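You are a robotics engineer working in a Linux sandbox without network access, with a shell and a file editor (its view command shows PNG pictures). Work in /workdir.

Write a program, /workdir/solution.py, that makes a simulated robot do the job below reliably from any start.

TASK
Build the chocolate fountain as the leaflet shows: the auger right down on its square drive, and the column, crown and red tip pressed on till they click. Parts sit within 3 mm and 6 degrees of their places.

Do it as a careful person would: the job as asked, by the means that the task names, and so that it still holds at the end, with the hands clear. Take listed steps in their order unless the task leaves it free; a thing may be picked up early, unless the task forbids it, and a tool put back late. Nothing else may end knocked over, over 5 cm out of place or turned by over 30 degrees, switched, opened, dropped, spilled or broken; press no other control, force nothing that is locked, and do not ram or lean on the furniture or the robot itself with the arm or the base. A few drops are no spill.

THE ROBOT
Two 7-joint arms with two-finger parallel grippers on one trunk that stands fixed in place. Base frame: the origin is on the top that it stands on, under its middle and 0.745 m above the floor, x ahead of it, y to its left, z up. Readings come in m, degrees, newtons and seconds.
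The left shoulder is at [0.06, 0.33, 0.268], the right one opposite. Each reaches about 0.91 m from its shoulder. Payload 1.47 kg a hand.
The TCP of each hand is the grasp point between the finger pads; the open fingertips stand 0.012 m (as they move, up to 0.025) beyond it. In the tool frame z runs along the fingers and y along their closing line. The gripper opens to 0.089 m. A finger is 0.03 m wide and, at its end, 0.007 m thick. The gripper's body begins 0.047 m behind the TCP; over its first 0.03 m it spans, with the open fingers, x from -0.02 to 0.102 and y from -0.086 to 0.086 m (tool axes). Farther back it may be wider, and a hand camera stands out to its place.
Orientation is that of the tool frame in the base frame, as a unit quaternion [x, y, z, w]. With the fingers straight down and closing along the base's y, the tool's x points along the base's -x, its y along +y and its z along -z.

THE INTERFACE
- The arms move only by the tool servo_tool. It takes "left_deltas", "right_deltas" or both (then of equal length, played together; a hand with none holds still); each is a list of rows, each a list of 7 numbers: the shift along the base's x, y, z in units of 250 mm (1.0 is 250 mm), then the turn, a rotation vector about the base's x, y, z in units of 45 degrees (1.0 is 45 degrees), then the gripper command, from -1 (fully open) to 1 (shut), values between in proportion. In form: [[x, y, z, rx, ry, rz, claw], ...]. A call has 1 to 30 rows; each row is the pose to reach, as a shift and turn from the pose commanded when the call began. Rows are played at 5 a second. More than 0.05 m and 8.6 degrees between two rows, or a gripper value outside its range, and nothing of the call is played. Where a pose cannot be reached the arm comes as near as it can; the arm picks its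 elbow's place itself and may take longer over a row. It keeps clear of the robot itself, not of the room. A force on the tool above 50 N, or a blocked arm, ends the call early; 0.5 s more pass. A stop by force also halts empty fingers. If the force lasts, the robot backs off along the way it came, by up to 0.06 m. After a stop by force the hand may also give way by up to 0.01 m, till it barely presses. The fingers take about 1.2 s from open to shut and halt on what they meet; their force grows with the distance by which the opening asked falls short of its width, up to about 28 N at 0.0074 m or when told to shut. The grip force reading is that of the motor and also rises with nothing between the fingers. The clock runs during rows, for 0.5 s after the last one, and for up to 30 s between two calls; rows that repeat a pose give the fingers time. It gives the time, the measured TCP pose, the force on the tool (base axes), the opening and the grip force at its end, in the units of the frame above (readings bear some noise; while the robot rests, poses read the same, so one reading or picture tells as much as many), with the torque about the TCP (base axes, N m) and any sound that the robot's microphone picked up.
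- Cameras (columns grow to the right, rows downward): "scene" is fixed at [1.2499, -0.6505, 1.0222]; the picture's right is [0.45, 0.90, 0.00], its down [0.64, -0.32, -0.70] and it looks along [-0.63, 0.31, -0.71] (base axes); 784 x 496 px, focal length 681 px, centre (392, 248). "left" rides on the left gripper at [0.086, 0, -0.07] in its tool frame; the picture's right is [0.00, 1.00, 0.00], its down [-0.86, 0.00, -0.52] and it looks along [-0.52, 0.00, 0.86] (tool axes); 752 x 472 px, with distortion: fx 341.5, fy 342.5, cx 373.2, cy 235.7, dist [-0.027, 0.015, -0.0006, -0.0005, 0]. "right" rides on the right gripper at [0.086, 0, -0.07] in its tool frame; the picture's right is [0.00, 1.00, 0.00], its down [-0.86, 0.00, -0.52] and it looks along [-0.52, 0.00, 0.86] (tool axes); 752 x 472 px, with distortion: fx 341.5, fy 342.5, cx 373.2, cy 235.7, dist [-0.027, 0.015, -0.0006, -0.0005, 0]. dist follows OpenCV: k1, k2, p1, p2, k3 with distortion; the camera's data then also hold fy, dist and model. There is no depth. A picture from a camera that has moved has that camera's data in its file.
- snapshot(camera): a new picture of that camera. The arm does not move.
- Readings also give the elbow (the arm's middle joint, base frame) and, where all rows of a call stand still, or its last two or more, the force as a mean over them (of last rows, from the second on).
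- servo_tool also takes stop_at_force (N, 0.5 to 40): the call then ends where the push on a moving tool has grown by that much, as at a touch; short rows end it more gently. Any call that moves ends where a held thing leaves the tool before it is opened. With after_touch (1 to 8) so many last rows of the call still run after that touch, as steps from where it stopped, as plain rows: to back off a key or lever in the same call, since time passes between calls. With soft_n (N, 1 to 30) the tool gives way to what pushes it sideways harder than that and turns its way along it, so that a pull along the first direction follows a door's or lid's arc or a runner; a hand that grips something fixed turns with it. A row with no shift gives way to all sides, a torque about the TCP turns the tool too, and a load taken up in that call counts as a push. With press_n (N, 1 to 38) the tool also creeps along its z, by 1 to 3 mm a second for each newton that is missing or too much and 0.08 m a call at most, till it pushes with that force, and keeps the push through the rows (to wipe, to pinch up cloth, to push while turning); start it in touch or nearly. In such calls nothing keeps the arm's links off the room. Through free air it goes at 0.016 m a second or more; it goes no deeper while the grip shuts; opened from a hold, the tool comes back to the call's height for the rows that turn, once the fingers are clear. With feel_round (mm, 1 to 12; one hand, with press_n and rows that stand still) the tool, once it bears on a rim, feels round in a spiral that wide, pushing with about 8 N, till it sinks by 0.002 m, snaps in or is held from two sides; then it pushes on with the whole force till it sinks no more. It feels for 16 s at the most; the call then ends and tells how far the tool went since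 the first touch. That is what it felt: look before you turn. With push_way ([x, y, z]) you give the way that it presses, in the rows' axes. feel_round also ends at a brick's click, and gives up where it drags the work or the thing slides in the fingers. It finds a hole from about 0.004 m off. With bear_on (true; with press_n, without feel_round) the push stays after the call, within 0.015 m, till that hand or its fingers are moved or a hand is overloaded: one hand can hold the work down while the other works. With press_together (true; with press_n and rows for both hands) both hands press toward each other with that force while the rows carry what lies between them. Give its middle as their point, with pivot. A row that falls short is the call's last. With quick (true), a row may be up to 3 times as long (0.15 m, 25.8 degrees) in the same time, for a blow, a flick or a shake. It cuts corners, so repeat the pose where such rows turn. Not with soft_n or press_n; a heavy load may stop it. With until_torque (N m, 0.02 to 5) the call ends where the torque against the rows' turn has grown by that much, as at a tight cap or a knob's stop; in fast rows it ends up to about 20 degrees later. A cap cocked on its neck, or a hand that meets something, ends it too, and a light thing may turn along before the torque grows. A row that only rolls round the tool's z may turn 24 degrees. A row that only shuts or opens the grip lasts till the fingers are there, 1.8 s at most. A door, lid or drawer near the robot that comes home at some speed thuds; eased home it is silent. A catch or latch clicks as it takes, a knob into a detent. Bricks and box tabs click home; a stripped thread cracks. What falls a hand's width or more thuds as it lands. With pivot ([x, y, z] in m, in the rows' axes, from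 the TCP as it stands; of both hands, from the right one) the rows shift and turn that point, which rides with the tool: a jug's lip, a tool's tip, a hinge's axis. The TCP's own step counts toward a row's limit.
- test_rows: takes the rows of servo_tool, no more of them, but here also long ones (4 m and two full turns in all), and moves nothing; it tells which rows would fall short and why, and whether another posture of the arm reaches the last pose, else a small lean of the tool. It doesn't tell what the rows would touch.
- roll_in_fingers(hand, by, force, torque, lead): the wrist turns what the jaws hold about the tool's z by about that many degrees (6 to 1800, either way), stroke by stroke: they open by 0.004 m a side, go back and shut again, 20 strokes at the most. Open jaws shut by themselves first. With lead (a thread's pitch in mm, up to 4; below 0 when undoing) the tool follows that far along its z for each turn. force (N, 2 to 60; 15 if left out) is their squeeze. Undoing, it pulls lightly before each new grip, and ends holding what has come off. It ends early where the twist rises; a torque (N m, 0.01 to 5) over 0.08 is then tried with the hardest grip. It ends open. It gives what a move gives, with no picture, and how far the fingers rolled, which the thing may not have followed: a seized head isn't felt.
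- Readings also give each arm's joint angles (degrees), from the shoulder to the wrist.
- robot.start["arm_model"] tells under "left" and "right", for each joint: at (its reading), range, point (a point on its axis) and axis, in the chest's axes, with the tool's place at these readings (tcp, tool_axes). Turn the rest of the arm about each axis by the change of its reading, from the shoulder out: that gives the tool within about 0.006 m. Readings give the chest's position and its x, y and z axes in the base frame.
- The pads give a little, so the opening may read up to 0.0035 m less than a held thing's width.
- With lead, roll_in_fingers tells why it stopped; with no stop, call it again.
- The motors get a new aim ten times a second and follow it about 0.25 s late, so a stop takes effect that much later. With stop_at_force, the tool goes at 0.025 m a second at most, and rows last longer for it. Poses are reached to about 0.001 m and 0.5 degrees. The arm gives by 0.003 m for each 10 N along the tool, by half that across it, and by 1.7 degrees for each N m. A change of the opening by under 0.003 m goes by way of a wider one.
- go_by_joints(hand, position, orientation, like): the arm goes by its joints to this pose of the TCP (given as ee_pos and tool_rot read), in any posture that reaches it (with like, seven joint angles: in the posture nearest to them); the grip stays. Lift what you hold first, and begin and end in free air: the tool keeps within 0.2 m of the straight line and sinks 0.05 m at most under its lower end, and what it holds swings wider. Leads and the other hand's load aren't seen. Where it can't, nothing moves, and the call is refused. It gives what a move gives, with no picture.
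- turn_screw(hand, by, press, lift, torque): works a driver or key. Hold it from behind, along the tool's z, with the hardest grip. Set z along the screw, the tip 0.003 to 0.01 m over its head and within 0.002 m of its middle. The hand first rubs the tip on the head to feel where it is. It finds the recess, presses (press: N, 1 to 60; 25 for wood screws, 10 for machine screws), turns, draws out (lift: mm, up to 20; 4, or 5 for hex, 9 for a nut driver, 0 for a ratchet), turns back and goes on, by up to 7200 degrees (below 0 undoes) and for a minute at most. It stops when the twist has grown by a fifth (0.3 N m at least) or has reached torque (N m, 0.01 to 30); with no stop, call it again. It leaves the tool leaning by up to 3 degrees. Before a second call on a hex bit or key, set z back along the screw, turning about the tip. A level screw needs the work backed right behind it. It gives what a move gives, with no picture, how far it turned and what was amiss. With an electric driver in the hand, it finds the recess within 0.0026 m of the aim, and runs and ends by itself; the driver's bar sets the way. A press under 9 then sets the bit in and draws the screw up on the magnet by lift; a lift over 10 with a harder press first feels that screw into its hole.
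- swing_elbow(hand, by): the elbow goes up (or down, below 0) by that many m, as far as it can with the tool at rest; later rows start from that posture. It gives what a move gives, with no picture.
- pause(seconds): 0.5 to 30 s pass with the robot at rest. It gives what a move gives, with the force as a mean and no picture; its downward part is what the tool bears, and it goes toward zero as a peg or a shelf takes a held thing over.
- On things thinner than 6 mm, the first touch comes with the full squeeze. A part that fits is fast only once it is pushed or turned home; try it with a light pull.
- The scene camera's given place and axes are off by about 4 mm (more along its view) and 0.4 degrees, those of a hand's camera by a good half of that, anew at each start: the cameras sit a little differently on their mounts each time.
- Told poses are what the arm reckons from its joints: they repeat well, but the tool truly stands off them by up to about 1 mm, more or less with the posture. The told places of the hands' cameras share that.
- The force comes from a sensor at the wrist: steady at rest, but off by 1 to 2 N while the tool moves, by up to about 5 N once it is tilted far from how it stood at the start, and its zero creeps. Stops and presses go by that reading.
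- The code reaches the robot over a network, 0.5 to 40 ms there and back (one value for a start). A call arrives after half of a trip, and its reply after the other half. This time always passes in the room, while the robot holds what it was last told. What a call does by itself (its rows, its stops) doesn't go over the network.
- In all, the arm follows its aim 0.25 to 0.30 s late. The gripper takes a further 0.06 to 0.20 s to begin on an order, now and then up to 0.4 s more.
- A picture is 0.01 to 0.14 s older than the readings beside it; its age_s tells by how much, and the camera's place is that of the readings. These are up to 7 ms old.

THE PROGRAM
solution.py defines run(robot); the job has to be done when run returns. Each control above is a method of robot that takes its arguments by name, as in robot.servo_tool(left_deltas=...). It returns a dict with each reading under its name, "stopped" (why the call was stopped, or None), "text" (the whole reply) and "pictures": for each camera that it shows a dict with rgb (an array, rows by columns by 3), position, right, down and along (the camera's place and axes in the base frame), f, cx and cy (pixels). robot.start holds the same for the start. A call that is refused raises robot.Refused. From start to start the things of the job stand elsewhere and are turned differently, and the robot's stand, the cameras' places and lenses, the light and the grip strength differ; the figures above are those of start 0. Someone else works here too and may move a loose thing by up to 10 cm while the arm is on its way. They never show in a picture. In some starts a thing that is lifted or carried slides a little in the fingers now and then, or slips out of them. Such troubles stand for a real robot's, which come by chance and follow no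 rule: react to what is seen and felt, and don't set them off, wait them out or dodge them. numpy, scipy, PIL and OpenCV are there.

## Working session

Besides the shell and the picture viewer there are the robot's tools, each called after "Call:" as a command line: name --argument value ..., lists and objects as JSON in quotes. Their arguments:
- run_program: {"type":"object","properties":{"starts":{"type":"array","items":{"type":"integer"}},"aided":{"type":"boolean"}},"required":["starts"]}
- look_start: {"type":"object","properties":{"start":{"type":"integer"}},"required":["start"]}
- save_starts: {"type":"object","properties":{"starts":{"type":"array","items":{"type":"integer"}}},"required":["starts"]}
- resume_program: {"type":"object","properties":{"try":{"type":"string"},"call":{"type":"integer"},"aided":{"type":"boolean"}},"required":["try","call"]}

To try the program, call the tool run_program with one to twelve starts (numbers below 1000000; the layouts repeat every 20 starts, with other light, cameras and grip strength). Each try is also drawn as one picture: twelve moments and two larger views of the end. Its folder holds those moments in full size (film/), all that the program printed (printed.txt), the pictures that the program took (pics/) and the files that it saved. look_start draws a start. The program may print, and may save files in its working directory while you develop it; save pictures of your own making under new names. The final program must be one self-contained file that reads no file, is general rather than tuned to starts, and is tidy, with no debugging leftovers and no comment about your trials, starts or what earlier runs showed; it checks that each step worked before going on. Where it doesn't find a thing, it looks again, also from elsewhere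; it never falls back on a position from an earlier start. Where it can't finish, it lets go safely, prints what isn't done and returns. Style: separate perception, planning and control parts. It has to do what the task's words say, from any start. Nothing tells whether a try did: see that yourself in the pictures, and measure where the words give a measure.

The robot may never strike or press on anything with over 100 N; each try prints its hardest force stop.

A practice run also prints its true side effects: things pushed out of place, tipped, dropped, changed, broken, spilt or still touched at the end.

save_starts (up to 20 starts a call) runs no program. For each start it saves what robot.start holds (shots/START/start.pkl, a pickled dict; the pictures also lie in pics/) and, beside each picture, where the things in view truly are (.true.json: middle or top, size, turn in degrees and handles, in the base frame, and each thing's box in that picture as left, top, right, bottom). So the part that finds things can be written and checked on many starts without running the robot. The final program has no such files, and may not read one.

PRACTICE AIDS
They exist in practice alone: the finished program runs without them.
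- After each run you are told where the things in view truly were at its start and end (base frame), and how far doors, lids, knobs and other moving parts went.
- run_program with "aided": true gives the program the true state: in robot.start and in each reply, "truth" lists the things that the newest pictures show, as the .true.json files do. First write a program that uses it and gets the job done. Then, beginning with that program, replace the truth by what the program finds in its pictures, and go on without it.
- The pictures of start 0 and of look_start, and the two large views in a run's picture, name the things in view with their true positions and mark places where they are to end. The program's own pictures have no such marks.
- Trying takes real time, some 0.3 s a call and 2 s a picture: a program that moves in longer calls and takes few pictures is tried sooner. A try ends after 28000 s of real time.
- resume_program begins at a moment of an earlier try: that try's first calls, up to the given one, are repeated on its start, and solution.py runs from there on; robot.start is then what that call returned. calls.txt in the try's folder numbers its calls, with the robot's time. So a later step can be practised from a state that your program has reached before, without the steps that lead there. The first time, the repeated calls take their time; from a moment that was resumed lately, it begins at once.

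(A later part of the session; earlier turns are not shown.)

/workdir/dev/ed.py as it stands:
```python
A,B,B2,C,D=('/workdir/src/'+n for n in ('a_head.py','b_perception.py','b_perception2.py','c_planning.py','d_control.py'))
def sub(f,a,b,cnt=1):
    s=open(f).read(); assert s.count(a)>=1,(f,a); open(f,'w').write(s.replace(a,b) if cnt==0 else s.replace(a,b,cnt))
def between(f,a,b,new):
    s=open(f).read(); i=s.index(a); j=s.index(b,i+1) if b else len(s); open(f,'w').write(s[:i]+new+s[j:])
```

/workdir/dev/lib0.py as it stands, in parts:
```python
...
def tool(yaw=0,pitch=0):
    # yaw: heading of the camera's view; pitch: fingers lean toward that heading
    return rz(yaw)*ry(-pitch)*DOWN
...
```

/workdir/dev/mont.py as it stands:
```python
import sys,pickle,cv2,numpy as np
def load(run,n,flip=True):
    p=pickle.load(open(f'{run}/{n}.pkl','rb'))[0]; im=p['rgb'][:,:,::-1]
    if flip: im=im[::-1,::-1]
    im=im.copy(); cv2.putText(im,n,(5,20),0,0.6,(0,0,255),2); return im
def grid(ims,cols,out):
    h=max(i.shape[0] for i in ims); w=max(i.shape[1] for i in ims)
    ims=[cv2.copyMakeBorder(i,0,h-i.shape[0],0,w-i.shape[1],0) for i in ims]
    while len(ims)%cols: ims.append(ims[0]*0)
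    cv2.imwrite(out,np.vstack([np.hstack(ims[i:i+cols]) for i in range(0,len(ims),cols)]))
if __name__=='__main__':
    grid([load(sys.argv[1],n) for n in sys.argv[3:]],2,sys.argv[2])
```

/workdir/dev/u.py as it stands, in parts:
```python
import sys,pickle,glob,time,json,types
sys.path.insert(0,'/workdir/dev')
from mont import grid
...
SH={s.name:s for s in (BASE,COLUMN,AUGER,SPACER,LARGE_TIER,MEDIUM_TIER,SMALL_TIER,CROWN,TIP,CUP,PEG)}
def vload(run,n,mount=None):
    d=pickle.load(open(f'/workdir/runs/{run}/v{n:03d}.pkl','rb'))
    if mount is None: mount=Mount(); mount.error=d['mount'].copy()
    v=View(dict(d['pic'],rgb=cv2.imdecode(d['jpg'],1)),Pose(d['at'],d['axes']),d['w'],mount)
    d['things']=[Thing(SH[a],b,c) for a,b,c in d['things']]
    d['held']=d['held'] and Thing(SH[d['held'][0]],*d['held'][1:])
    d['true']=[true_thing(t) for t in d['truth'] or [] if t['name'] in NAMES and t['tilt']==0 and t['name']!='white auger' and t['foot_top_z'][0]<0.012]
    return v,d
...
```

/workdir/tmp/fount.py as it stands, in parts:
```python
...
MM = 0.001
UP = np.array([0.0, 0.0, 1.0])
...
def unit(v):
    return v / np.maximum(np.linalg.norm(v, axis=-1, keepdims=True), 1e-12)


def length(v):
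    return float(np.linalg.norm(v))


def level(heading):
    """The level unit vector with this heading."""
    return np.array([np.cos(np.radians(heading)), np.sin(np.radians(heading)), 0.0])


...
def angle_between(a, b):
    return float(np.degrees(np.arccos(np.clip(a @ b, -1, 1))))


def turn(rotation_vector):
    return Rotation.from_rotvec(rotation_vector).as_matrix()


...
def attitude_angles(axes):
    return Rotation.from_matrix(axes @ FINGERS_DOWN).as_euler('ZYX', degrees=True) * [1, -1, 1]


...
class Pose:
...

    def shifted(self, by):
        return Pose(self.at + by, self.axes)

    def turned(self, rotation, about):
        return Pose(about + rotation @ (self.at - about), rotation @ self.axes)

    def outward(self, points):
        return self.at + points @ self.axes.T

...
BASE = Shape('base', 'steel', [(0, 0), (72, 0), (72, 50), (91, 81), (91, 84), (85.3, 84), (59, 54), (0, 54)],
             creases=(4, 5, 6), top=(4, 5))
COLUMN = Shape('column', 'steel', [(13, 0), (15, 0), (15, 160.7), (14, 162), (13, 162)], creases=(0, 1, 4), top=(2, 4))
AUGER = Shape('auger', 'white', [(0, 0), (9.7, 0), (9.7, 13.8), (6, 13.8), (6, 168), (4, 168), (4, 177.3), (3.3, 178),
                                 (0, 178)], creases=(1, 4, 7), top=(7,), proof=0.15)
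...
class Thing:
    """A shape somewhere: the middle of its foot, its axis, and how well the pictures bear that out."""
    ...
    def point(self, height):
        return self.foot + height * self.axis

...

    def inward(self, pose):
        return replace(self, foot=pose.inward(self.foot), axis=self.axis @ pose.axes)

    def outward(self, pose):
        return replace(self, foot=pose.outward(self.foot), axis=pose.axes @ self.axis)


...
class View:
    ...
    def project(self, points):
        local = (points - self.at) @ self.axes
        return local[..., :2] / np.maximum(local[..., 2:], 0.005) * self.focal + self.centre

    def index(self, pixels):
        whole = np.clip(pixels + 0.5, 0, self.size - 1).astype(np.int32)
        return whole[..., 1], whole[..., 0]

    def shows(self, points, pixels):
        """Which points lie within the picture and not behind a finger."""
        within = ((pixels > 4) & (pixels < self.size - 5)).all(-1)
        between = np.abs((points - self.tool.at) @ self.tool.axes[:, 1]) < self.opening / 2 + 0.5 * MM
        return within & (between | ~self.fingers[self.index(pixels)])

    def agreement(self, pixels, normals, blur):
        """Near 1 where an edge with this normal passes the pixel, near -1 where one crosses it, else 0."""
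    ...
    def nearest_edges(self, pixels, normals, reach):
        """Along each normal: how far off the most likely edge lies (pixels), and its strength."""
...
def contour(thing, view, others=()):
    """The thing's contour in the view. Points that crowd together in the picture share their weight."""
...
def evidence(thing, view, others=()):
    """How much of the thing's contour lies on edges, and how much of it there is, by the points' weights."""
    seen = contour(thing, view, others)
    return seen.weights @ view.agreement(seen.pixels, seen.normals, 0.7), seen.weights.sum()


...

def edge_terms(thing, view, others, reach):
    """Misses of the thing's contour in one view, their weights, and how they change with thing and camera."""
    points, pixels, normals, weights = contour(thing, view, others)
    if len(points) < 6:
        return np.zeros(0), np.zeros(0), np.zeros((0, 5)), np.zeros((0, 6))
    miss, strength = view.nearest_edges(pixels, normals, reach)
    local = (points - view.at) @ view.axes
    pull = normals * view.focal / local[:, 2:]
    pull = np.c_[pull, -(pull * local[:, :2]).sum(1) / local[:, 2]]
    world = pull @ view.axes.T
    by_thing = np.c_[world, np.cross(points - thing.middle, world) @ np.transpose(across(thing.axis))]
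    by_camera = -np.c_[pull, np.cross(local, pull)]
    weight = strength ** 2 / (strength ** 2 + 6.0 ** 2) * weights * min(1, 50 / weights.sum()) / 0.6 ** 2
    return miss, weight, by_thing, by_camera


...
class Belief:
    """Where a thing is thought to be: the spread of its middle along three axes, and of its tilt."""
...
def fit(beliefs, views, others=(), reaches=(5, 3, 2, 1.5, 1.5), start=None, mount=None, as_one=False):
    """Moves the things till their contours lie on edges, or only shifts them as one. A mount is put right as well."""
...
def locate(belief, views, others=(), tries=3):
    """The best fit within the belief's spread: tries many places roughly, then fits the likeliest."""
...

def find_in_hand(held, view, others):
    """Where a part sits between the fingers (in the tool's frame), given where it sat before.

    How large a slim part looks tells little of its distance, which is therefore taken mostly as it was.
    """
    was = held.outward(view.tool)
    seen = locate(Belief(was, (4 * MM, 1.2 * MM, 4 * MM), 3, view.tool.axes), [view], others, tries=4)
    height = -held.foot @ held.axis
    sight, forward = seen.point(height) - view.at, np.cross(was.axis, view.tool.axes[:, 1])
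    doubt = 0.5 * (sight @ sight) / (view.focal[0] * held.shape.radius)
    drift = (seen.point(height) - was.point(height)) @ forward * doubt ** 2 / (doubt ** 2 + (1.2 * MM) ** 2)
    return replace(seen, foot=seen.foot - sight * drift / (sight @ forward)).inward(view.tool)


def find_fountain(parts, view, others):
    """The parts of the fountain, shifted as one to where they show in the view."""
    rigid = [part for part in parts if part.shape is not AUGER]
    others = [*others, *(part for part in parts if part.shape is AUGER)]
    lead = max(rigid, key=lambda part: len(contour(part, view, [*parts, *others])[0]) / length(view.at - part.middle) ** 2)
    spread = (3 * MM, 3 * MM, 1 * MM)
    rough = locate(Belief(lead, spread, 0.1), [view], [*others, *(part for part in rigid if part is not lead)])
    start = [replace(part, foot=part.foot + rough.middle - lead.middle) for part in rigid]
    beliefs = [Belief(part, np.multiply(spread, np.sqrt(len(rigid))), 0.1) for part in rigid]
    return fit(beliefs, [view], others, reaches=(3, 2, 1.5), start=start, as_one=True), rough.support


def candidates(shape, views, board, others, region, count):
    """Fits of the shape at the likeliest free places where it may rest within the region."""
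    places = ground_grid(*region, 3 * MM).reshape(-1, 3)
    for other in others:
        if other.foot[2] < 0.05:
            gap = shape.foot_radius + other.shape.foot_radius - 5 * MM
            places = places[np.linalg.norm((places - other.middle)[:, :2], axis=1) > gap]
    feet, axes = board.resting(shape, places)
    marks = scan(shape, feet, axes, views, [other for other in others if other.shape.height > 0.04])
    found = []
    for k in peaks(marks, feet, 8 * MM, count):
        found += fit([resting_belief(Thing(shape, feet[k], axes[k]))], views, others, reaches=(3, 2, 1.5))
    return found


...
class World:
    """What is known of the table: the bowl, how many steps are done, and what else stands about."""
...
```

View /workdir/tmp/a.png

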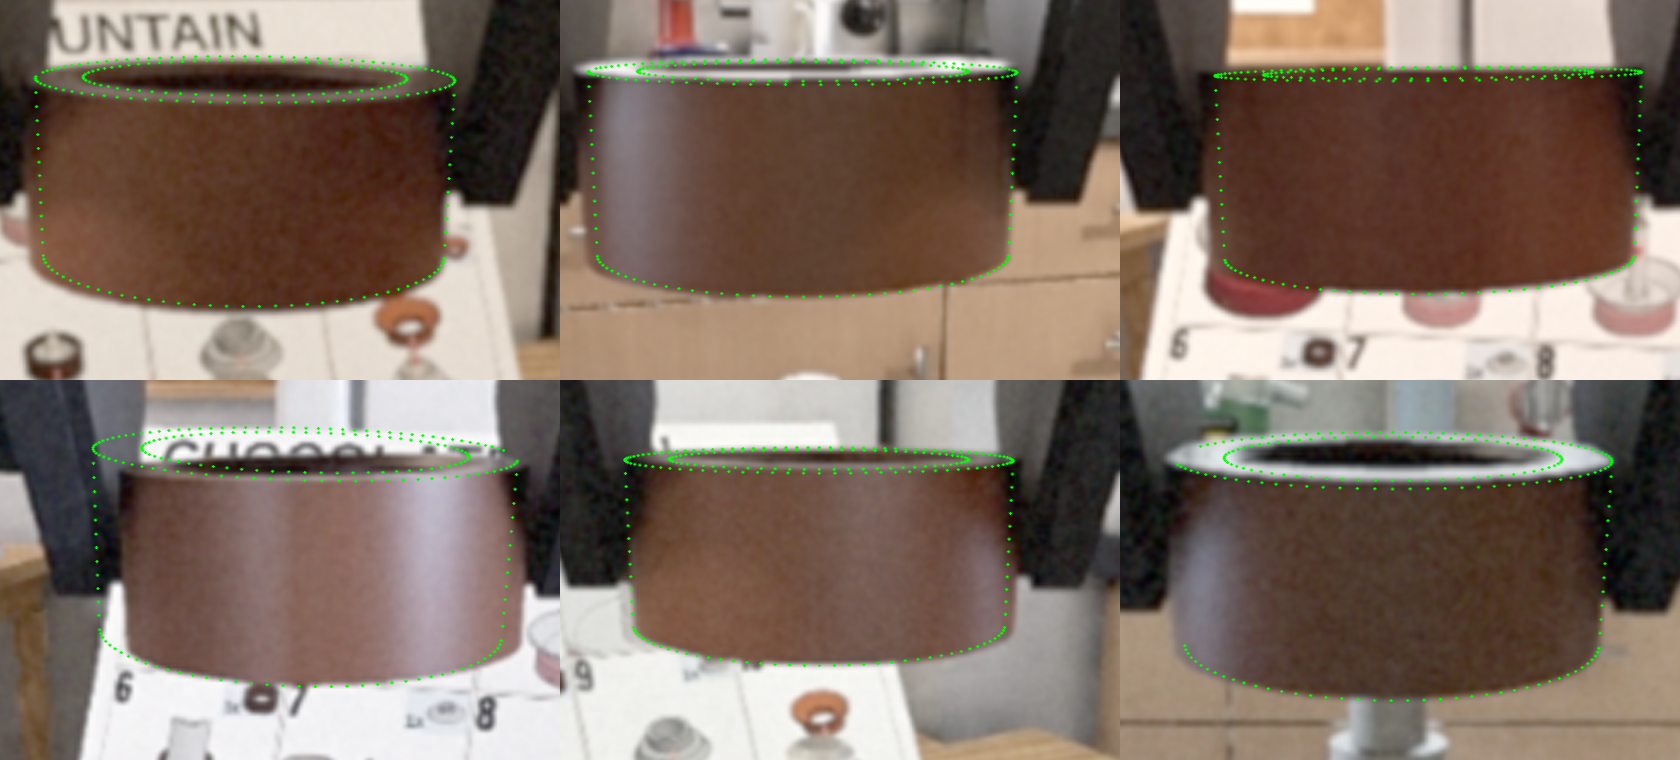

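```bash
cd /workdir && cat > tmp/e2.py <<'E'
import sys; sys.path.insert(0,'/workdir/dev')
from ed import *
between(B2,"def find_in_hand(","def find_fountain(",'''def find_in_hand(held, view, others):
    """Where a part sits between the fingers (in the tool's frame), given where it sat before.

    It may have slid between the pads and turned about the line through them, if the picture bears that out.
    """
    was, line = held.outward(view.tool), view.tool.axes[:, 1]
    pads = was.point(-held.foot @ held.axis + 10 * MM)
    sight = unit(pads - view.at)
    axes = np.array([sight, line, np.cross(sight, line)])
    shifts = np.mgrid[-4:4.1:1.33, -1.8:1.9:0.6, -5:5.1:0.5].reshape(3, -1).T * MM @ axes
    whole = max(contour(was, view, others).weights.sum(), 20)

    def cost(shift, angle):
        return PP['ps'] * np.linalg.norm(shift, axis=-1) / MM + PP['pa'] * angle

    offers = []
    for angle in np.arange(-15, 15.1, 1.5):
        turned = was.turned(turn(np.radians(angle) * line), pads)
        points, _, normals, weights = contour(turned, view, others)
        some = slice(None, None, len(points) // 100 + 1)
        marks = view.agreement(view.project(points[some] + shifts[:, None]), normals[some], 1.0) @ weights[some]
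        marks = marks * some.step / whole - cost(shifts, abs(angle))
        offers.append((marks.max() + (angle == 0), turned.shifted(shifts[marks.argmax()])))
    starts = [was] + [thing for _, thing in sorted(offers, key=lambda offer: -offer[0])[:4]]
    fits = [fit([Belief(start, (PP['d'] * MM, 1 * MM, 1 * MM), PP['lt'], axes.T)], [view], others, (2.5, 1.5, 1.5))[0] for start in starts]
    return max(fits, key=lambda seen: evidence(seen, view, others)[0] / whole - cost(
        seen.point(length(pads - was.foot)) - pads, angle_between(seen.axis, was.axis))).inward(view.tool)

PP = dict(ps=0.006, pa=0.006, d=1.0, lt=0.7)

''')
sub(A,"""    def inward(self, pose):
        return replace(self, foot=pose.inward""","""    def shifted(self, by):
        return replace(self, foot=self.foot + by)

    def turned(self, rotation, about):
        return replace(self, foot=about + rotation @ (self.foot - about), axis=rotation @ self.axis)

    def inward(self, pose):
        return replace(self, foot=pose.inward""")
E
python3 tmp/e2.py; cat > tmp/b3.py <<'E'
import sys; sys.path.insert(0,'/workdir/dev')
from u import *
from multiprocessing import Pool
C=pickle.load(open('/workdir/data/bench.pkl','rb'))
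def one(c):
    v,d=vload(c['run'],c['n']); held=Thing(SH[c['pick'][0]],*c['pick'][1:]) if c['first'] or c['shape']=='red tip' else d['held']
    hd=attitude_angles(v.tool.axes)[0]; A=np.array([level(hd),level(hd+90),UP]); was=held.outward(v.tool)
    t0=time.time(); r=find_in_hand(held,v,d['things']).outward(v.tool); dt=time.time()-t0
    w=World(base=d['things'][0],done=d['done']); (b,*_),s=find_fountain(w.fountain,v,[r])
    eb=A[:2,:2]@(b.foot[:2]-c['axis'])*1e3; e=A@(r.middle-c['centre'])*1e3; p=A@(was.middle-c['centre'])*1e3
    sg=lambda t:np.degrees(np.arcsin(t.axis@level(hd)))
    return dict(c,p=p,e=e,eb=eb,t=sg(r),tl=r.tilt,tp=sg(was),s=r.support,dt=dt,pitch=attitude_angles(v.tool.axes)[1],bz=b.foot[2]*1e3-10)
def show(c): print('%s %3d %s p%d pri %s t%4.1f | e %s t%5.1f tt%d s%.2f | B %s rel %s'%(c['run'][-2:],c['n'],'F' if c['first'] else ' ',c['pitch'],np.round(c['p'],1)[[0,2]],c['tp'],np.round(c['e'],1)[[0,2]],c['t'],c['tilt'],c['s'],np.round(c['eb'][0],1),np.round(c['e'][:2]-c['eb'],1)))
if __name__=='__main__':
  for a in sys.argv[3:]: fount.PP[a.split('=')[0]]=float(a.split('=')[1])
  L=[c for c in C if (sys.argv[1]=='all' or c['shape'] in sys.argv[1].split(',')) and (c['first'] or c['n']%2==0) and c['tilt']<14]
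  with Pool(2) as p: R=p.map(one,L)
  for s in SH:
    X=[c for c in R if c['shape']==s]
    if not X: continue
    E=np.array([[*(c['e'][:2]-c['eb']),c['e'][0]-c['p'][0] if c['first'] else np.nan,c['e'][2],c['bz'],c['tl']-c['tilt']] for c in X])
    print(s,len(X),'[relx rely dx ez bz tilt] mean',np.nanmean(E,0),'std',np.nanstd(E,0),'dt %.2f'%np.mean([c['dt'] for c in X]))
    for c,e in zip(X,E):
        if sys.argv[2]=='all' or abs(e[0]-np.median(E[:,0]))>float(sys.argv[2]) or abs(e[5])>2.2: show(c)
E
OMP_NUM_THREADS=1 python3 tmp/b3.py all 1.5 | sed 's/  */ /g'
```

```text
column 16 [relx rely dx ez bz tilt] mean [ 1.19 0.22 0.26 -0.18 -0.6 0.34] std [1.4 0.4 1.09 0.42 0.24 0.7 ] dt 0.26
48 8 F p34 pri [2.3 2.4] t-0.3 | e [ 0.7 -0.6] t -1.2 tt1 s0.63 | B -1.6 rel [2.3 1. ]
48 10 p33 pri [ 3.9 -1.5] t 0.3 | e [ 1.8 -0.4] t -1.4 tt0 s0.64 | B -1.5 rel [ 3.3 -0.3]
48 12 p34 pri [ 2.8 -1.2] t 0.2 | e [ 1.1 -0.3] t -1.4 tt0 s0.64 | B -1.2 rel [2.4 0.3]
48 14 p32 pri [ 3.2 -0.8] t-0.3 | e [ 3.3 -0.8] t -0.3 tt0 s0.58 | B -1.4 rel [4.6 0.2]
02 14 F p9 pri [-1.2 -0.4] t 0.1 | e [ 1.9 -0. ] t -1.8 tt0 s0.69 | B -0.7 rel [2.6 0.6]
auger 12 [relx rely dx ez bz tilt] mean [ 2.08 0.11 0.07 -0.09 -0.16 0.26] std [1.04 0.41 1.98 0.55 0.16 0.42] dt 0.25
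51 12 F p30 pri [2.9 0.5] t-0.2 | e [-1.1 1. ] t 1.2 tt1 s0.42 | B -1.0 rel [-0.2 -0.5]
spacer 74 [relx rely dx ez bz tilt] mean [ 2.15 0.08 -0.12 -0.19 -0.14 0.59] std [1.98 0.54 0.91 0.59 0.49 1.19] dt 0.25
02 21 F p41 pri [-0.1 0.6] t 0.2 | e [-0.7 2. ] t -5.2 tt0 s0.60 | B -1.6 rel [ 0.9 -0.2]
42 36 p45 pri [ 3.5 -3.6] t-0.1 | e [ 3.1 -0.8] t -9.6 tt7 s0.70 | B -3.5 rel [6.6 0.9]
42 51 F p42 pri [ 0.5 -0. ] t 0.0 | e [ 0.8 -0.1] t -1.0 tt0 s0.70 | B -2.7 rel [3.5 0.1]
42 54 p46 pri [ 3.1 -3.8] t 0.1 | e [ 3.9 -0.2] t-10.2 tt12 s0.59 | B -3.2 rel [7. 1.5]
42 56 p46 pri [ 4.2 -4. ] t-0.1 | e [ 6.2 -0.4] t-14.4 tt12 s0.53 | B -2.8 rel [ 9.1 -1. ]
42 58 p45 pri [ 6.3 -5.1] t-0.1 | e [ 9.9 -0.1] t-13.7 tt13 s0.56 | B -2.6 rel [12.5 -0.9]
42 72 F p42 pri [-1.3 -0.3] t 0.0 | e [ 0.3 -0.2] t -2.2 tt0 s0.70 | B -3.0 rel [3.3 0.7]
42 78 p45 pri [ 1.5 -2.7] t 0.1 | e [ 1.5 -0.7] t -6.6 tt5 s0.71 | B -2.7 rel [4.2 0.7]
45 18 F p42 pri [-1.6 0.1] t 0.0 | e [-1. 1.7] t -3.7 tt1 s0.65 | B -1.2 rel [ 0.2 -0.3]
45 34 F p42 pri [-1.2 0.3] t-0.3 | e [-0.4 1.9] t -4.1 tt1 s0.63 | B -0.5 rel [ 0.1 -0.2]
46 18 p45 pri [ 0.5 -2. ] t 0.1 | e [ 2.2 -1. ] t -4.9 tt4 s0.75 | B -1.4 rel [3.7 0.1]
49 75 F p41 pri [-1.6 -0.2] t 0.0 | e [-1.3 -0.4] t -0.0 tt0 s0.70 | B -1.3 rel [0.1 0.5]
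53 26 F p41 pri [-0.4 0.2] t 0.0 | e [-0.2 -0. ] t -0.5 tt1 s0.70 | B 0.2 rel [-0.4 -0.3]
53 34 F p41 pri [0.8 0.3] t 0.3 | e [-0.1 0.2] t 0.1 tt0 s0.72 | B 0.6 rel [-0.8 -0.5]
55 38 p44 pri [ 1.7 -3.8] t 0.1 | e [ 0.5 -1.1] t -9.3 tt11 s0.67 | B -3.0 rel [3.4 0.8]
55 58 p45 pri [ 1.1 -0.5] t 0.2 | e [1.9 0.8] t -3.4 tt0 s0.69 | B -0.0 rel [1.9 0.1]
55 80 p46 pri [ 1.2 -3. ] t-0.1 | e [ 0.4 -1. ] t -5.0 tt5 s0.74 | B -3.5 rel [3.9 0.4]
57 15 F p42 pri [-1.5 -0.1] t-0.1 | e [-1.7 1.1] t -5.4 tt0 s0.55 | B -2.1 rel [0.5 0.2]
57 26 p44 pri [ 4. -2.2] t-0.2 | e [ 2.5 -0.8] t -5.4 tt4 s0.76 | B -1.1 rel [ 3.5 -1. ]
57 66 F p42 pri [1. 0.2] t-0.0 | e [ 1.5 -0.1] t -0.1 tt1 s0.66 | B 1.8 rel [-0.3 -0.4]
large tier 11 [relx rely dx ez bz tilt] mean [ 0.43 0.03 0.09 -0.34 -0.91 0.13] std [0.49 0.3 0.73 0.37 0.36 0.61] dt 0.30
medium tier 10 [relx rely dx ez bz tilt] mean [ 0.27 0.21 -0.43 -0.14 -0.49 0.3 ] std [0.47 0.45 0.69 0.42 0.74 0.42] dt 0.31
small tier 8 [relx rely dx ez bz tilt] mean [ 0.68 0.13 0.2 -0.23 -0.02 0.71] std [1.17 0.38 0.68 0.35 0.55 0.55] dt 0.31
40 37 F p42 pri [-0.5 -1.3] t 0.1 | e [-1.3 -0.6] t 2.2 tt1 s0.63 | B 0.0 rel [-1.3 0.4]
53 38 F p42 pri [-0.1 2. ] t-0.4 | e [ 1.2 -0.1] t -5.6 tt6 s0.64 | B -1.8 rel [ 3. -0.4]
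crown 8 [relx rely dx ez bz tilt] mean [ 0.64 0.31 0.3 -0.22 0.04 -0.13] std [0.82 0.44 0.47 0.41 0.33 1.4 ] dt 0.31
42 109 F p-15 pri [ 2.3 -0.5] t 0.2 | e [2.3 0.1] t 0.0 tt4 s0.73 | B 2.1 rel [0.2 0.9]
red tip 21 [relx rely dx ez bz tilt] mean [ 0.56 0.26 -0.62 0.45 0.19 -0.26] std [1.13 0.53 1.17 0.77 0.78 1.49] dt 0.24
40 48 F p0 pri [1.4 0.5] t-0.2 | e [ 1.3 -0. ] t -5.5 tt1 s0.57 | B 0.0 rel [1.3 0.7]
42 113 F p0 pri [2. 0.2] t 0.1 | e [0.3 2.4] t -0.0 tt1 s0.51 | B 2.0 rel [-1.6 -0.1]
42 120 p-10 pri [ 1.7 -0.8] t10.0 | e [0.7 1. ] t 8.6 tt10 s0.55 | B 1.9 rel [-1.2 0. ]
45 46 F p29 pri [ 2.8 -0.3] t-0.0 | e [ 3.1 -0.6] t 0.1 tt2 s0.61 | B 0.5 rel [2.7 0.2]
51 58 p-7 pri [0. 0.5] t 7.7 | e [ 1.8 -0.3] t 5.4 tt7 s0.51 | B -0.5 rel [2.3 0.2]
51 60 p-9 pri [-0.6 1. ] t 8.8 | e [0.2 1.3] t 5.0 tt9 s0.52 | B -0.1 rel [0.3 0.7]
57 78 F p15 pri [2. 0.2] t 0.3 | e [-1.3 2. ] t 0.3 tt2 s0.47 | B 0.8 rel [-2. 0.3]
```

```bash
cd /workdir && cat > tmp/b4.py <<'E'
import sys; sys.path.insert(0,'/workdir/dev')
from u import *
from multiprocessing import Pool
C=pickle.load(open('/workdir/data/bench.pkl','rb'))
def one(c):
    v,d=vload(c['run'],c['n']); held=d['held'].outward(v.tool); T=d['things']
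    hd=attitude_angles(v.tool.axes)[0]; A=np.array([level(hd),level(hd+90),UP]); out={}
    tf=np.r_[c['axis'],0.01]; w=World(base=Thing(BASE,tf),done=d['done']); F=w.fountain
    for k,t in enumerate(F):
        oth=[held,*[o for o in F if o is not t]]
        if len(contour(t,v,oth).points)<25: continue
        r=locate(Belief(t,(2*MM,2*MM,(3 if t.shape is COLUMN else 0.2)*MM),0.1),[v],oth)
        out[t.shape.name]=A@(r.foot-t.foot)*1e3
    out['held']=A@(held.middle-c['centre'])*1e3
    return dict(c,out=out,pitch=attitude_angles(v.tool.axes)[1],hd=hd)
if __name__=='__main__':
  L=[c for c in C if c['first']]
  with Pool(2) as p: R=p.map(one,L)
  pickle.dump(R,open('/workdir/tmp/b4.pkl','wb'))
  for s in SH:
    X=[c for c in R if c['shape']==s]
    if not X: continue
    print('holding',s)
    for f in ['held',*SH]:
        E=np.array([c['out'][f] for c in X if f in c['out']])
        if len(E)>3: print('    %-12s %2d'%(f,len(E)),'med',np.median(E,0),'std',E.std(0))
E
OMP_NUM_THREADS=1 python3 tmp/b4.py
```

```text
holding column
    held         13 med [-0.37  0.11  0.3 ] std [1.24 0.61 0.8 ]
    base         13 med [-0.85  0.31 -0.16] std [1.01 0.99 0.07]
holding auger
    held         12 med [ 0.71 -0.31  0.01] std [1.44 0.79 0.81]
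    base         12 med [-1.69 -0.55 -0.01] std [0.52 1.29 0.  ]
holding spacer
    held         40 med [ 0.27  0.14 -0.04] std [1.29 0.46 0.56]
    base         32 med [-2.27  0.17 -0.05] std [0.96 1.14 0.02]
    column       40 med [-0.32  0.03 -0.33] std [0.87 1.04 0.55]
    auger        40 med [-1.08 -0.1  -0.01] std [1.14 1.12 0.04]
    large tier   13 med [-1.66 -0.29 -0.01] std [1.1  1.29 0.01]
    medium tier   9 med [-0.85  0.59  0.08] std [1.31 1.14 0.08]
holding large tier
    held         11 med [ 0.24  0.2  -0.35] std [1.17 0.37 0.41]
    base         11 med [-1.85  0.63 -0.02] std [1.15 0.98 0.01]
    column       11 med [-0.12  0.38 -0.57] std [1.02 0.87 0.44]
holding medium tier
    held         10 med [0.18 0.04 0.06] std [1.26 0.54 0.29]
    base         10 med [-1.15  0.4  -0.01] std [1.42 0.84 0.02]
    column       10 med [-0.23  0.08 -0.54] std [1.2  0.75 0.51]
holding small tier
    held          8 med [-0.31  0.41 -0.14] std [0.7  0.4  0.95]
    column        8 med [-0.87  0.33  0.11] std [0.61 1.32 0.6 ]
    auger         8 med [ 0.22 -0.11  0.01] std [1.05 1.49 0.02]
    spacer        8 med [-0.87  0.34 -0.08] std [0.79 1.31 0.03]
    medium tier   8 med [-0.99  0.21  0.07] std [1.   1.46 0.08]
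holding crown
    held          8 med [0.79 0.27 0.  ] std [1.07 0.69 0.57]
    base          8 med [ 0.12 -0.66 -0.18] std [1.04 1.36 0.09]
    column        7 med [-1.56 -0.74  0.84] std [1.02 1.57 0.62]
    auger         4 med [-0.44 -0.81  0.02] std [0.68 0.61 0.01]
    large tier    8 med [-0.05 -0.75  0.08] std [1.09 1.22 0.02]
    medium tier   8 med [-0.26 -1.04  0.06] std [3.54 1.43 0.04]
    small tier    8 med [ 0.63 -0.95 -0.03] std [1.38 1.45 0.03]
holding red tip
    held          9 med [1.13 0.35 0.19] std [0.94 0.6  0.4 ]
    base          9 med [ 0.37  0.26 -0.15] std [1.15 1.33 0.05]
    auger         9 med [0.98 0.26 0.02] std [1.15 1.43 0.01]
    large tier    8 med [-0.2   0.98  0.08] std [1.02 1.27 0.01]
    medium tier   9 med [0.19 0.98 0.07] std [0.95 1.53 0.03]
    small tier    9 med [0.64 0.45 0.  ] std [1.07 1.52 0.02]
    crown         9 med [0.3  0.86 0.03] std [1.4  1.39 0.08]
```

```bash
cd /workdir && cat > tmp/e3.py <<'E'
import sys; sys.path.insert(0,'/workdir/dev')
from ed import *
between(B2,"def find_fountain(","def candidates(",'''def find_fountain(parts, view, others):
    """How far the fountain's top shows away from where it was thought to be, and how well it shows.

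    Lower parts count only as far as the upper ones show too little.
    """
    rigid = sorted((part for part in parts if part.shape is not AUGER), key=lambda part: -part.point(part.shape.height)[2])
    shown = [contour(part, view, [*(other for other in parts if other is not part), *others]).weights.sum() for part in rigid]
    used = [part for part, before in zip(rigid, np.cumsum([0, *shown])) if before < PP['n']]
    lead, spread = used[np.argmax(shown[:len(used)])], np.array([3, 3, PP['z']]) * MM
    rough = locate(Belief(lead, spread, 0.1), [view], [*others, *(part for part in parts if part is not lead)])
    beliefs = [Belief(part, spread * np.sqrt(len(used)), 0.1) for part in used]
    fine = fit(beliefs, [view], [*others, *(part for part in parts if part not in used)], reaches=(2, 1.5, 1.5),
               start=[part.shifted(rough.middle - lead.middle) for part in used], as_one=True)
    return fine[0].middle - used[0].middle, rough.support


''')
sub(B2,"PP = dict(","PP = dict(n=45, z=0.7, null=0.25, sg=0.7, nf=6, ")
sub(B2,"""    return max(fits, key=lambda seen: evidence(seen, view, others)[0] / whole - cost(""","""    return max(fits, key=lambda seen: closeness(seen, view, others) / whole - cost(""")
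sub(B2,"[:4]]","[:int(PP['nf'])]]")
sub(B2,"""        marks = marks * some.step / whole - cost(shifts, abs(angle))""","""        marks = (marks * some.step - PP['null'] * weights.sum()) / whole - cost(shifts, abs(angle))""")
sub(B,"def edge_terms(",'''def closeness(thing, view, others):
    """A sharper measure than support: counts the contour's points that lie right on an edge against the others."""
    _, pixels, normals, weights = contour(thing, view, others)
    if not len(pixels):
        return 0.0
    miss, _ = view.nearest_edges(pixels, normals, 2)
    return weights @ (view.agreement(pixels, normals, 0.7).clip(0) * np.exp(-0.5 * (miss / PP['sg']) ** 2) - PP['null'])


def edge_terms(''')
E
python3 tmp/e3.py; sed -i 's/(b,\*_),s=find_fountain(w.fountain,v,\[r\])/sh,s=find_fountain(w.fountain,v,[r]); b=w.base.shifted(sh)/' tmp/b3.py;  OMP_NUM_THREADS=1 python3 tmp/b3.py all 1.5 | sed 's/  */ /g'
```

```text
column 16 [relx rely dx ez bz tilt] mean [ 1.09 0.24 0.14 -0.14 -0.54 0.29] std [1.42 0.43 0.56 0.52 0.22 0.64] dt 0.26
48 8 F p34 pri [2.3 2.4] t-0.3 | e [ 2. -0.6] t -2.3 tt1 s0.61 | B -1.6 rel [3.6 1.1]
48 10 p33 pri [ 3.9 -1.5] t 0.3 | e [ 1.8 -0.4] t -1.4 tt0 s0.64 | B -1.5 rel [ 3.3 -0.3]
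48 12 p34 pri [ 2.8 -1.2] t 0.2 | e [ 1.1 -0.3] t -1.4 tt0 s0.64 | B -1.3 rel [2.4 0.3]
48 14 p32 pri [ 3.2 -0.8] t-0.3 | e [ 2.8 -0.6] t -0.2 tt0 s0.57 | B -1.4 rel [4.2 0.2]
auger 12 [relx rely dx ez bz tilt] mean [ 1.74 0.1 -0.31 0.01 -0.09 0.29] std [0.9 0.42 1.84 0.53 0.09 0.39] dt 0.26
51 12 F p30 pri [2.9 0.5] t-0.2 | e [-1.1 1. ] t 1.2 tt1 s0.42 | B -1.0 rel [-0.2 -0.5]
spacer 74 [relx rely dx ez bz tilt] mean [ 0.66 0.07 -0.44 -0.35 -0.24 -0.09] std [1.46 0.48 0.9 0.58 0.41 1.35] dt 0.26
42 54 p46 pri [ 3.1 -3.8] t 0.1 | e [ 3.9 -0.2] t-10.2 tt12 s0.59 | B -1.0 rel [4.9 1.1]
42 56 p46 pri [ 4.2 -4. ] t-0.1 | e [ 3.8 -4.1] t -1.2 tt12 s0.63 | B -0.7 rel [4.4 1.2]
42 58 p45 pri [ 6.3 -5.1] t-0.1 | e [ 9.9 -0.1] t-13.7 tt13 s0.56 | B -0.4 rel [10.3 -1.3]
42 74 p44 pri [ 0.4 -2.3] t-0.1 | e [-1.4 -0.2] t -5.2 tt5 s0.77 | B 1.2 rel [-2.6 1. ]
53 34 F p41 pri [0.8 0.3] t 0.3 | e [-0.4 0.2] t 0.3 tt0 s0.72 | B 0.9 rel [-1.2 -0.4]
large tier 11 [relx rely dx ez bz tilt] mean [ 0.51 0. 0.1 -0.34 -0.41 0.11] std [0.93 0.34 0.73 0.37 0.94 0.58] dt 0.32
42 26 F p41 pri [-2.3 -0.6] t-0.1 | e [-2.4 -0.6] t 0.3 tt0 s0.61 | B -1.0 rel [-1.3 0.5]
51 31 F p42 pri [-0.8 0.1] t-0.3 | e [ 0.1 -0.5] t 0.3 tt1 s0.62 | B -2.5 rel [ 2.6 -0.3]
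medium tier 10 [relx rely dx ez bz tilt] mean [ 0.25 0.2 -0.31 -0.13 -0.4 0.22] std [0.48 0.41 0.65 0.41 0.4 0.4 ] dt 0.32
small tier 8 [relx rely dx ez bz tilt] mean [ 0.95 0.01 0.62 -0.11 0.13 0.07] std [0.58 0.36 0.41 0.35 0.43 0.24] dt 0.32
crown 8 [relx rely dx ez bz tilt] mean [-0.59 0.31 -0.59 0.41 -0.3 0. ] std [1.38 0.74 0.86 0.35 0.3 0.74] dt 0.32
45 42 F p16 pri [0.8 0.1] t-0.1 | e [-0.6 0.9] t 0.8 tt1 s0.57 | B 1.9 rel [-2.5 0.1]
46 75 F p0 pri [1.2 0.2] t 0.1 | e [1. 0.1] t 0.3 tt0 s0.59 | B -0.7 rel [1.6 0.8]
51 51 F p0 pri [0.8 1.5] t 0.1 | e [0. 0.8] t -4.4 tt5 s0.62 | B -1.1 rel [ 1.2 -0.5]
53 42 F p14 pri [ 2.1 -0.1] t-0.1 | e [0.4 0.1] t 0.6 tt0 s0.52 | B 2.8 rel [-2.4 -0.7]
red tip 21 [relx rely dx ez bz tilt] mean [ 0.88 -0.02 -0.19 0.24 0.21 0.22] std [1.06 0.65 0.86 0.63 0.32 0.69] dt 0.24
45 46 F p29 pri [ 2.8 -0.3] t-0.0 | e [ 2.7 -0.5] t 3.2 tt2 s0.61 | B 0.2 rel [ 2.5 -0. ]
46 82 p-8 pri [ 1.6 -0.5] t 8.4 | e [ 2.1 -0.3] t 7.3 tt8 s0.50 | B -0.5 rel [2.6 0.2]
46 86 p-8 pri [ 1.1 -0.4] t 8.8 | e [ 1.7 -0.4] t 9.1 tt9 s0.46 | B -0.7 rel [ 2.3 -0.7]
46 100 F p0 pri [ 1.1 -0.1] t 0.0 | e [1.2 0.2] t 0.0 tt0 s0.54 | B 2.1 rel [-0.9 0.9]
51 58 p-7 pri [0. 0.5] t 7.7 | e [ 1.6 -0.2] t 6.7 tt7 s0.50 | B -0.7 rel [2.3 0.4]
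```

```bash
cd /workdir && export OMP_NUM_THREADS=1; for p in "n=100" "n=100 z=0.4" "n=160"; do echo $p; python3 tmp/b3.py all 9 $p | grep mean | sed 's/  */ /g; s/\[relx.*tilt\]//'; done
```

```text
n=100
column 16  mean [ 1.09 0.24 0.14 -0.14 -0.54 0.29] std [1.42 0.43 0.56 0.52 0.22 0.64] dt 0.26
auger 12  mean [ 1.74 0.1 -0.31 0.01 -0.09 0.29] std [0.9 0.42 1.84 0.53 0.09 0.39] dt 0.26
spacer 74  mean [ 1.5 0.11 -0.44 -0.35 -0.12 -0.09] std [1.7 0.53 0.9 0.58 0.42 1.35] dt 0.25
large tier 11  mean [ 0.77 0.01 0.1 -0.34 -0.62 0.11] std [0.75 0.34 0.73 0.37 0.43 0.58] dt 0.31
medium tier 10  mean [ 0.46 0.2 -0.31 -0.13 -0.33 0.22] std [0.48 0.4 0.65 0.41 0.64 0.4 ] dt 0.30
small tier 8  mean [ 0.95 0.06 0.62 -0.11 -0.2 0.07] std [0.74 0.37 0.41 0.35 0.53 0.24] dt 0.32
crown 8  mean [-0.59 0.31 -0.59 0.41 -0.3 0. ] std [1.38 0.74 0.86 0.35 0.3 0.74] dt 0.33
red tip 21  mean [ 0.74 0.07 -0.19 0.24 -0.02 0.22] std [1.11 0.57 0.86 0.63 0.48 0.69] dt 0.24
n=100 z=0.4
column 16  mean [ 1.15 0.24 0.14 -0.14 -0.39 0.29] std [1.46 0.43 0.56 0.52 0.17 0.64] dt 0.27
auger 12  mean [ 1.78 0.11 -0.31 0.01 -0.03 0.29] std [0.91 0.43 1.84 0.53 0.03 0.39] dt 0.27
spacer 74  mean [ 1.56 0.11 -0.44 -0.35 -0.07 -0.09] std [1.7 0.53 0.9 0.58 0.27 1.35] dt 0.26
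large tier 11  mean [ 1.02 0.02 0.1 -0.34 -0.38 0.11] std [0.69 0.34 0.73 0.37 0.24 0.58] dt 0.33
medium tier 10  mean [ 0.6 0.19 -0.31 -0.13 -0.22 0.22] std [0.43 0.4 0.65 0.41 0.39 0.4 ] dt 0.33
small tier 8  mean [ 1.06 0.06 0.62 -0.11 -0.1 0.07] std [0.72 0.36 0.41 0.35 0.36 0.24] dt 0.35
crown 8  mean [-0.53 0.3 -0.59 0.41 -0.16 0. ] std [1.35 0.72 0.86 0.35 0.17 0.74] dt 0.35
red tip 21  mean [ 0.74 0.07 -0.19 0.24 0.01 0.22] std [1.12 0.58 0.86 0.63 0.26 0.69] dt 0.26
n=160
column 16  mean [ 1.09 0.24 0.14 -0.14 -0.54 0.29] std [1.42 0.43 0.56 0.52 0.22 0.64] dt 0.27
auger 12  mean [ 1.74 0.1 -0.31 0.01 -0.09 0.29] std [0.9 0.42 1.84 0.53 0.09 0.39] dt 0.26
spacer 74  mean [ 1.76 0.12 -0.44 -0.35 -0.1 -0.09] std [1.75 0.54 0.9 0.58 0.42 1.35] dt 0.26
large tier 11  mean [ 0.77 0.01 0.1 -0.34 -0.62 0.11] std [0.75 0.34 0.73 0.37 0.43 0.58] dt 0.32
medium tier 10  mean [ 0.43 0.2 -0.31 -0.13 -0.41 0.22] std [0.47 0.41 0.65 0.41 0.64 0.4 ] dt 0.32
small tier 8  mean [ 0.92 0.1 0.62 -0.11 -0.12 0.07] std [0.93 0.41 0.41 0.35 0.49 0.24] dt 0.33
crown 8  mean [-0.59 0.31 -0.59 0.41 -0.3 0. ] std [1.38 0.74 0.86 0.35 0.3 0.74] dt 0.32
red tip 21  mean [ 0.75 0.09 -0.19 0.24 -0.07 0.22] std [1.1 0.62 0.86 0.63 0.41 0.69] dt 0.25
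```

```bash
cd /workdir && grep -h -B1 -A1 "SETBACK.*not in the fingers" runs/01[013]_start{??,?}/log.txt 2>/dev/null | cut -c1-260 | sed 's/  */ /g' | head -30; grep -ho "stopped in row.*" runs/013_start*/log.txt | sed 's/row [0-9]*/row N/; s/[0-9.]\+/#/g' | cut -c1-70 | sort | uniq -c; grep -n "press_from_above" -A16 src_v1/d_control.py | sed -n 1,50p
```

```text
 96.4 #59 set_opening<check_grip<travel [ 651.1 -280.1 307.5] [124.4 -9.2 -0. ] F [-0.3 0.1 -0.2] w41.6 q [13, 19, -7, 79, -5, 76, 63] 
 96.4 #59 SETBACK the column is not in the fingers
 99.8 #60 travel<survey [ 570.3 -130.3 314. ] [-179.8 -12.2 0.4] F [0.2 0.3 0.3] w88.8 q [19, 4, 3, 100, -6, 63, 25] 
--
374.1 #195 set_opening<check_grip<take [ 808.3 -102.9 57.6] [-27.1 36.9 -4.8] F [-0.4 -0.1 -0.3] w51.5 q 
374.1 #195 SETBACK the medium tier is not in the fingers
375.5 #196 move<come_out [ 808.6 -103.1 111.8] [-27.2 36.9 -4.8] F [-0.1 -0.3 0.8] w51.5 q 
--
506.9 #247 set_opening<check_grip<travel [ 638.4 -156.8 271. ] [-37.1 42.5 1.4] F [-0.1 -0.4 -0.5] w52.4 q [-119, -13, 143, 107, -40, 46, -92] 
506.9 #247 SETBACK the medium tier is not in the fingers
512.6 #248 travel<survey [ 568.4 -129.3 308.1] [-179.6 -12.3 -0.5] F [-0.2 -0.1 -0.4] w88.3 q [-107, -6, 128, 102, 1, 62, 20] 
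--
650.2 #318 set_opening<check_grip<travel [ 479.2 -166.3 300.1] [109.3 37.1 2.7] F [-0.5 -0.5 -0.6] w51.7 q [-122, -2, 124, 108, 36, 86, 65] 
650.2 #318 SETBACK the small tier is not in the fingers
653.5 #319 travel<withdraw [ 329.7 -360.1 379.8] [100. -0.1 0.2] F [-0.7 -0.2 -0.7] w88.8 q [-141, 45, 154, 124, -18, 98, 97] 
--
463.8 #235 set_opening<check_grip<set_down [722.1 -91.9 55.7] [133. -34.1 -3.9] F [-0.2 0.1 0. ] w52.0 q 
463.8 #235 SETBACK the spacer is not in the fingers
465.0 #236 move<come_out [721.9 -91.5 81.2] [132.9 -34.1 -4. ] F [-0.2 0.1 0. ] w52.0 q 
     86 stopped in row N (right hand): the force on the tool changed by as mu 
    250 stopped in row N (right hand): the force on the tool changed by as muc
     35 stopped in row N (right hand): the force on the tool passed its limit 
      1 stopped in row N (right hand): the held thing left the tool; the comm 
      1 stopped in row N (right hand): the held thing left the tool; the comma
313:            self.press_from_above(step)
314-
315-    def feel_top(self, step, opening):
316-        """Sets the fingertips on the top of this step's part; tells how much too high it is, and the free force."""
317-        top = step.seat + step.shape.height
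318-        way = self.hover(touches(self.world, opening, top))
319-        self.arm.set_opening(opening)
320-        free = self.arm.force
321-        if self.arm.feel(way.pose.shifted(-6 * MM * UP), 3, slow_for=20 * MM):
322-            self.world = replace(self.world, done=self.world.done - 1)
323-            raise Setback(f'the {step.shape.name} is not on the fountain')
324-        return self.arm.pose.at[2] - way.pose.at[2], free
325-
326:    def press_from_above(self, step):
327-        _, free = self.feel_top(step, max(2 * step.shape.top[:, 0].max() - 12 * MM, 0) * (step.shape is not TIP))
328-        self.press_home(free, 12 * MM)
329-        self.come_out()
330-
331-    def seat_auger(self):
332-        """Feels whether the auger is down on its drive; if not, turns it by its stub till it drops."""
333-        for twist in (70, -70, 70, None):
334-            high, _ = self.feel_top(STEPS[1], 0)
335-            at_top = self.arm.pose
336-            self.come_out()
337-            if high < 3 * MM:
338-                return
339-            if twist is None:
340-                raise Unfinished('the auger does not drop onto its drive')
341-            self.arm.set_opening(24 * MM)
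342-            self.arm.feel(at_top.shifted(-8 * MM * UP), 5)
```

```bash
cd /workdir && export OMP_NUM_THREADS=1; cat > tmp/b5.py <<'E'
# refine corner positions of the fountain's parts from all line_up views
import sys; sys.path.insert(0,'/workdir/dev')
from u import *
C=[c for c in pickle.load(open('/workdir/data/bench.pkl','rb')) if c['first']]
V=[]
for c in C:
    v,d=vload(c['run'],c['n']); V.append((v,find_in_hand(d['held'],v,d['things']).outward(v.tool),World(base=Thing(BASE,np.r_[c['axis'],0.01]),done=d['done']).fountain))
off={}; shift=np.zeros((len(V),3)); keys=[]
for it,reach in enumerate((4,3,2,2,2)):
    rows=[]
    for i,(v,held,F) in enumerate(V):
        F=[t.shifted(shift[i]) for t in F]
        for t in F:
            P,px,n,w=contour(t,v,[held,*[o for o in F if o is not t]])
            if len(P)<5: continue
            loc=P-t.foot; rz=np.c_[np.linalg.norm(loc[:,:2],axis=1),loc[:,2]]; D=cdist(rz,t.shape.section); k=D.argmin(1); corner=D.min(1)<1e-4
            rad=unit(loc*[1,1,0]); ks=[(t.shape.name,int(a)) if b else None for a,b in zip(k,corner)]
            o=np.array([off.get(x,np.zeros(2)) for x in ks]); P=P+rad*o[:,:1]+UP*o[:,1:]; px=v.project(P)
            miss,st=v.nearest_edges(px,n,reach); J=np.stack([((v.project(P+e*1e-4)-px)*n).sum(1)/1e-4 for e in np.eye(3)],1)
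            ww=w*st**2/(st**2+36)*v.agreement(px+n*miss[:,None],n,0.7).clip(0)/(1+(miss/(0.4*reach))**2)*min(1,60/w.sum())
            for j in range(len(P)):
                if ks[j] and ks[j] not in keys: keys.append(ks[j])
                rows.append((i,keys.index(ks[j]) if ks[j] else -1,*J[j],J[j]@rad[j],miss[j],ww[j]))
    R=np.array(rows); import scipy.sparse as sp
    N=3*len(V)+2*len(keys); r=np.arange(len(R)); i=R[:,0].astype(int); k=R[:,1].astype(int); m=k>=0
    Amat=sp.coo_matrix((np.r_[R[:,2],R[:,3],R[:,4],R[m,5],R[m,4]],(np.r_[r,r,r,r[m],r[m]],np.r_[3*i,3*i+1,3*i+2,3*len(V)+2*k[m],3*len(V)+2*k[m]+1])),(len(R),N)).tocsr()
    W=sp.diags(R[:,7]/4); pr=np.r_[np.tile([1/1.2,1/1.2,1/0.5],len(V)),np.full(2*len(keys),1/0.6)]**2*1e6
    cur=np.r_[shift.ravel(),np.ravel([off.get(x,np.zeros(2)) for x in keys])]
    x=cur+np.linalg.solve((Amat.T@W@Amat).toarray()+np.diag(pr),Amat.T@(W@R[:,6])-pr*cur)
    shift=x[:3*len(V)].reshape(-1,3); off=dict(zip(keys,x[3*len(V):].reshape(-1,2)))
for key in sorted(keys):
    m=k==keys.index(key); print(key,SH[key[0]].section[key[1]]*1e3,'->',(SH[key[0]].section[key[1]]+off[key])*1e3,'n',m.sum(),'w %.2f'%R[m,7].mean(),'mad %.2f'%np.median(np.abs(R[m,6])))
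fw=np.array([[shift[i]@level(attitude_angles(v.tool.axes)[0]),shift[i][2],attitude_angles(v.tool.axes)[1]] for i,(v,_,_) in enumerate(V)])
print(fw[fw[:,2]>38,:2].mean(0)*1e3,fw[fw[:,2]<38,:2].mean(0)*1e3)
E
python3 tmp/b5.py
```

```text
('auger', 4) [  6. 168.] -> [  5.95 167.94] n 841 w 0.25 mad 0.53
('auger', 6) [  4.  177.3] -> [  3.89 177.16] n 117 w 0.15 mad 0.70
('auger', 7) [  3.3 178. ] -> [  3.03 177.92] n 691 w 0.21 mad 0.44
('base', 4) [91. 84.] -> [91.14 82.88] n 3820 w 0.41 mad 0.29
('base', 5) [85.3 84. ] -> [85.06 82.94] n 3632 w 0.35 mad 0.32
('base', 6) [59. 54.] -> [59.01 53.58] n 1335 w 0.15 mad 0.26
('column', 2) [ 15.  160.7] -> [ 14.62 160.77] n 457 w 0.23 mad 0.75
('column', 3) [ 14. 162.] -> [ 13.85 161.97] n 611 w 0.19 mad 0.53
('column', 4) [ 13. 162.] -> [ 13.45 162.03] n 2100 w 0.35 mad 0.58
('crown', 1) [20.  0.] -> [20.4 -0.3] n 73 w 0.19 mad 0.37
('crown', 3) [28.  15.2] -> [27.89 15.  ] n 355 w 0.15 mad 0.56
('crown', 4) [28. 18.] -> [27.97 17.96] n 605 w 0.20 mad 0.49
('crown', 5) [12.6 10.5] -> [12.62 10.37] n 343 w 0.21 mad 0.42
('crown', 6) [12.6  8. ] -> [12.89  8.09] n 155 w 0.12 mad 0.54
('large tier', 2) [60.   0.8] -> [60.29  0.1 ] n 1370 w 0.68 mad 0.35
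('large tier', 5) [21. 26.] -> [20.7  25.79] n 101 w 0.36 mad 0.53
('medium tier', 2) [48.   0.8] -> [48.13  0.53] n 1621 w 0.41 mad 0.47
('medium tier', 4) [21.  13.8] -> [21.12 13.78] n 265 w 0.21 mad 0.66
('medium tier', 5) [21. 26.] -> [21.11 25.56] n 576 w 0.19 mad 0.66
('medium tier', 6) [15.4 26. ] -> [15.64 25.96] n 225 w 0.14 mad 0.69
('small tier', 2) [36.   0.8] -> [36.07  1.01] n 1092 w 0.12 mad 0.69
('small tier', 3) [31. 10.] -> [30.71 10.47] n 1071 w 0.10 mad 0.80
('small tier', 4) [21.  13.8] -> [20.95 13.9 ] n 449 w 0.11 mad 0.61
('small tier', 5) [21. 26.] -> [20.9  26.15] n 510 w 0.11 mad 0.55
('small tier', 6) [15.4 26. ] -> [15.26 25.98] n 191 w 0.10 mad 0.67
('spacer', 1) [21.  0.] -> [21.14 -0.4 ] n 182 w 0.29 mad 0.48
('spacer', 2) [21. 18.] -> [20.98 17.54] n 490 w 0.26 mad 0.53
('spacer', 3) [16.3 18. ] -> [16.32 18.38] n 270 w 0.11 mad 1.16
('spacer', 4) [15.5 17. ] -> [15.18 17.14] n 108 w 0.07 mad 1.26
[-0.27 -0.05] [-0.12  0.01]
```

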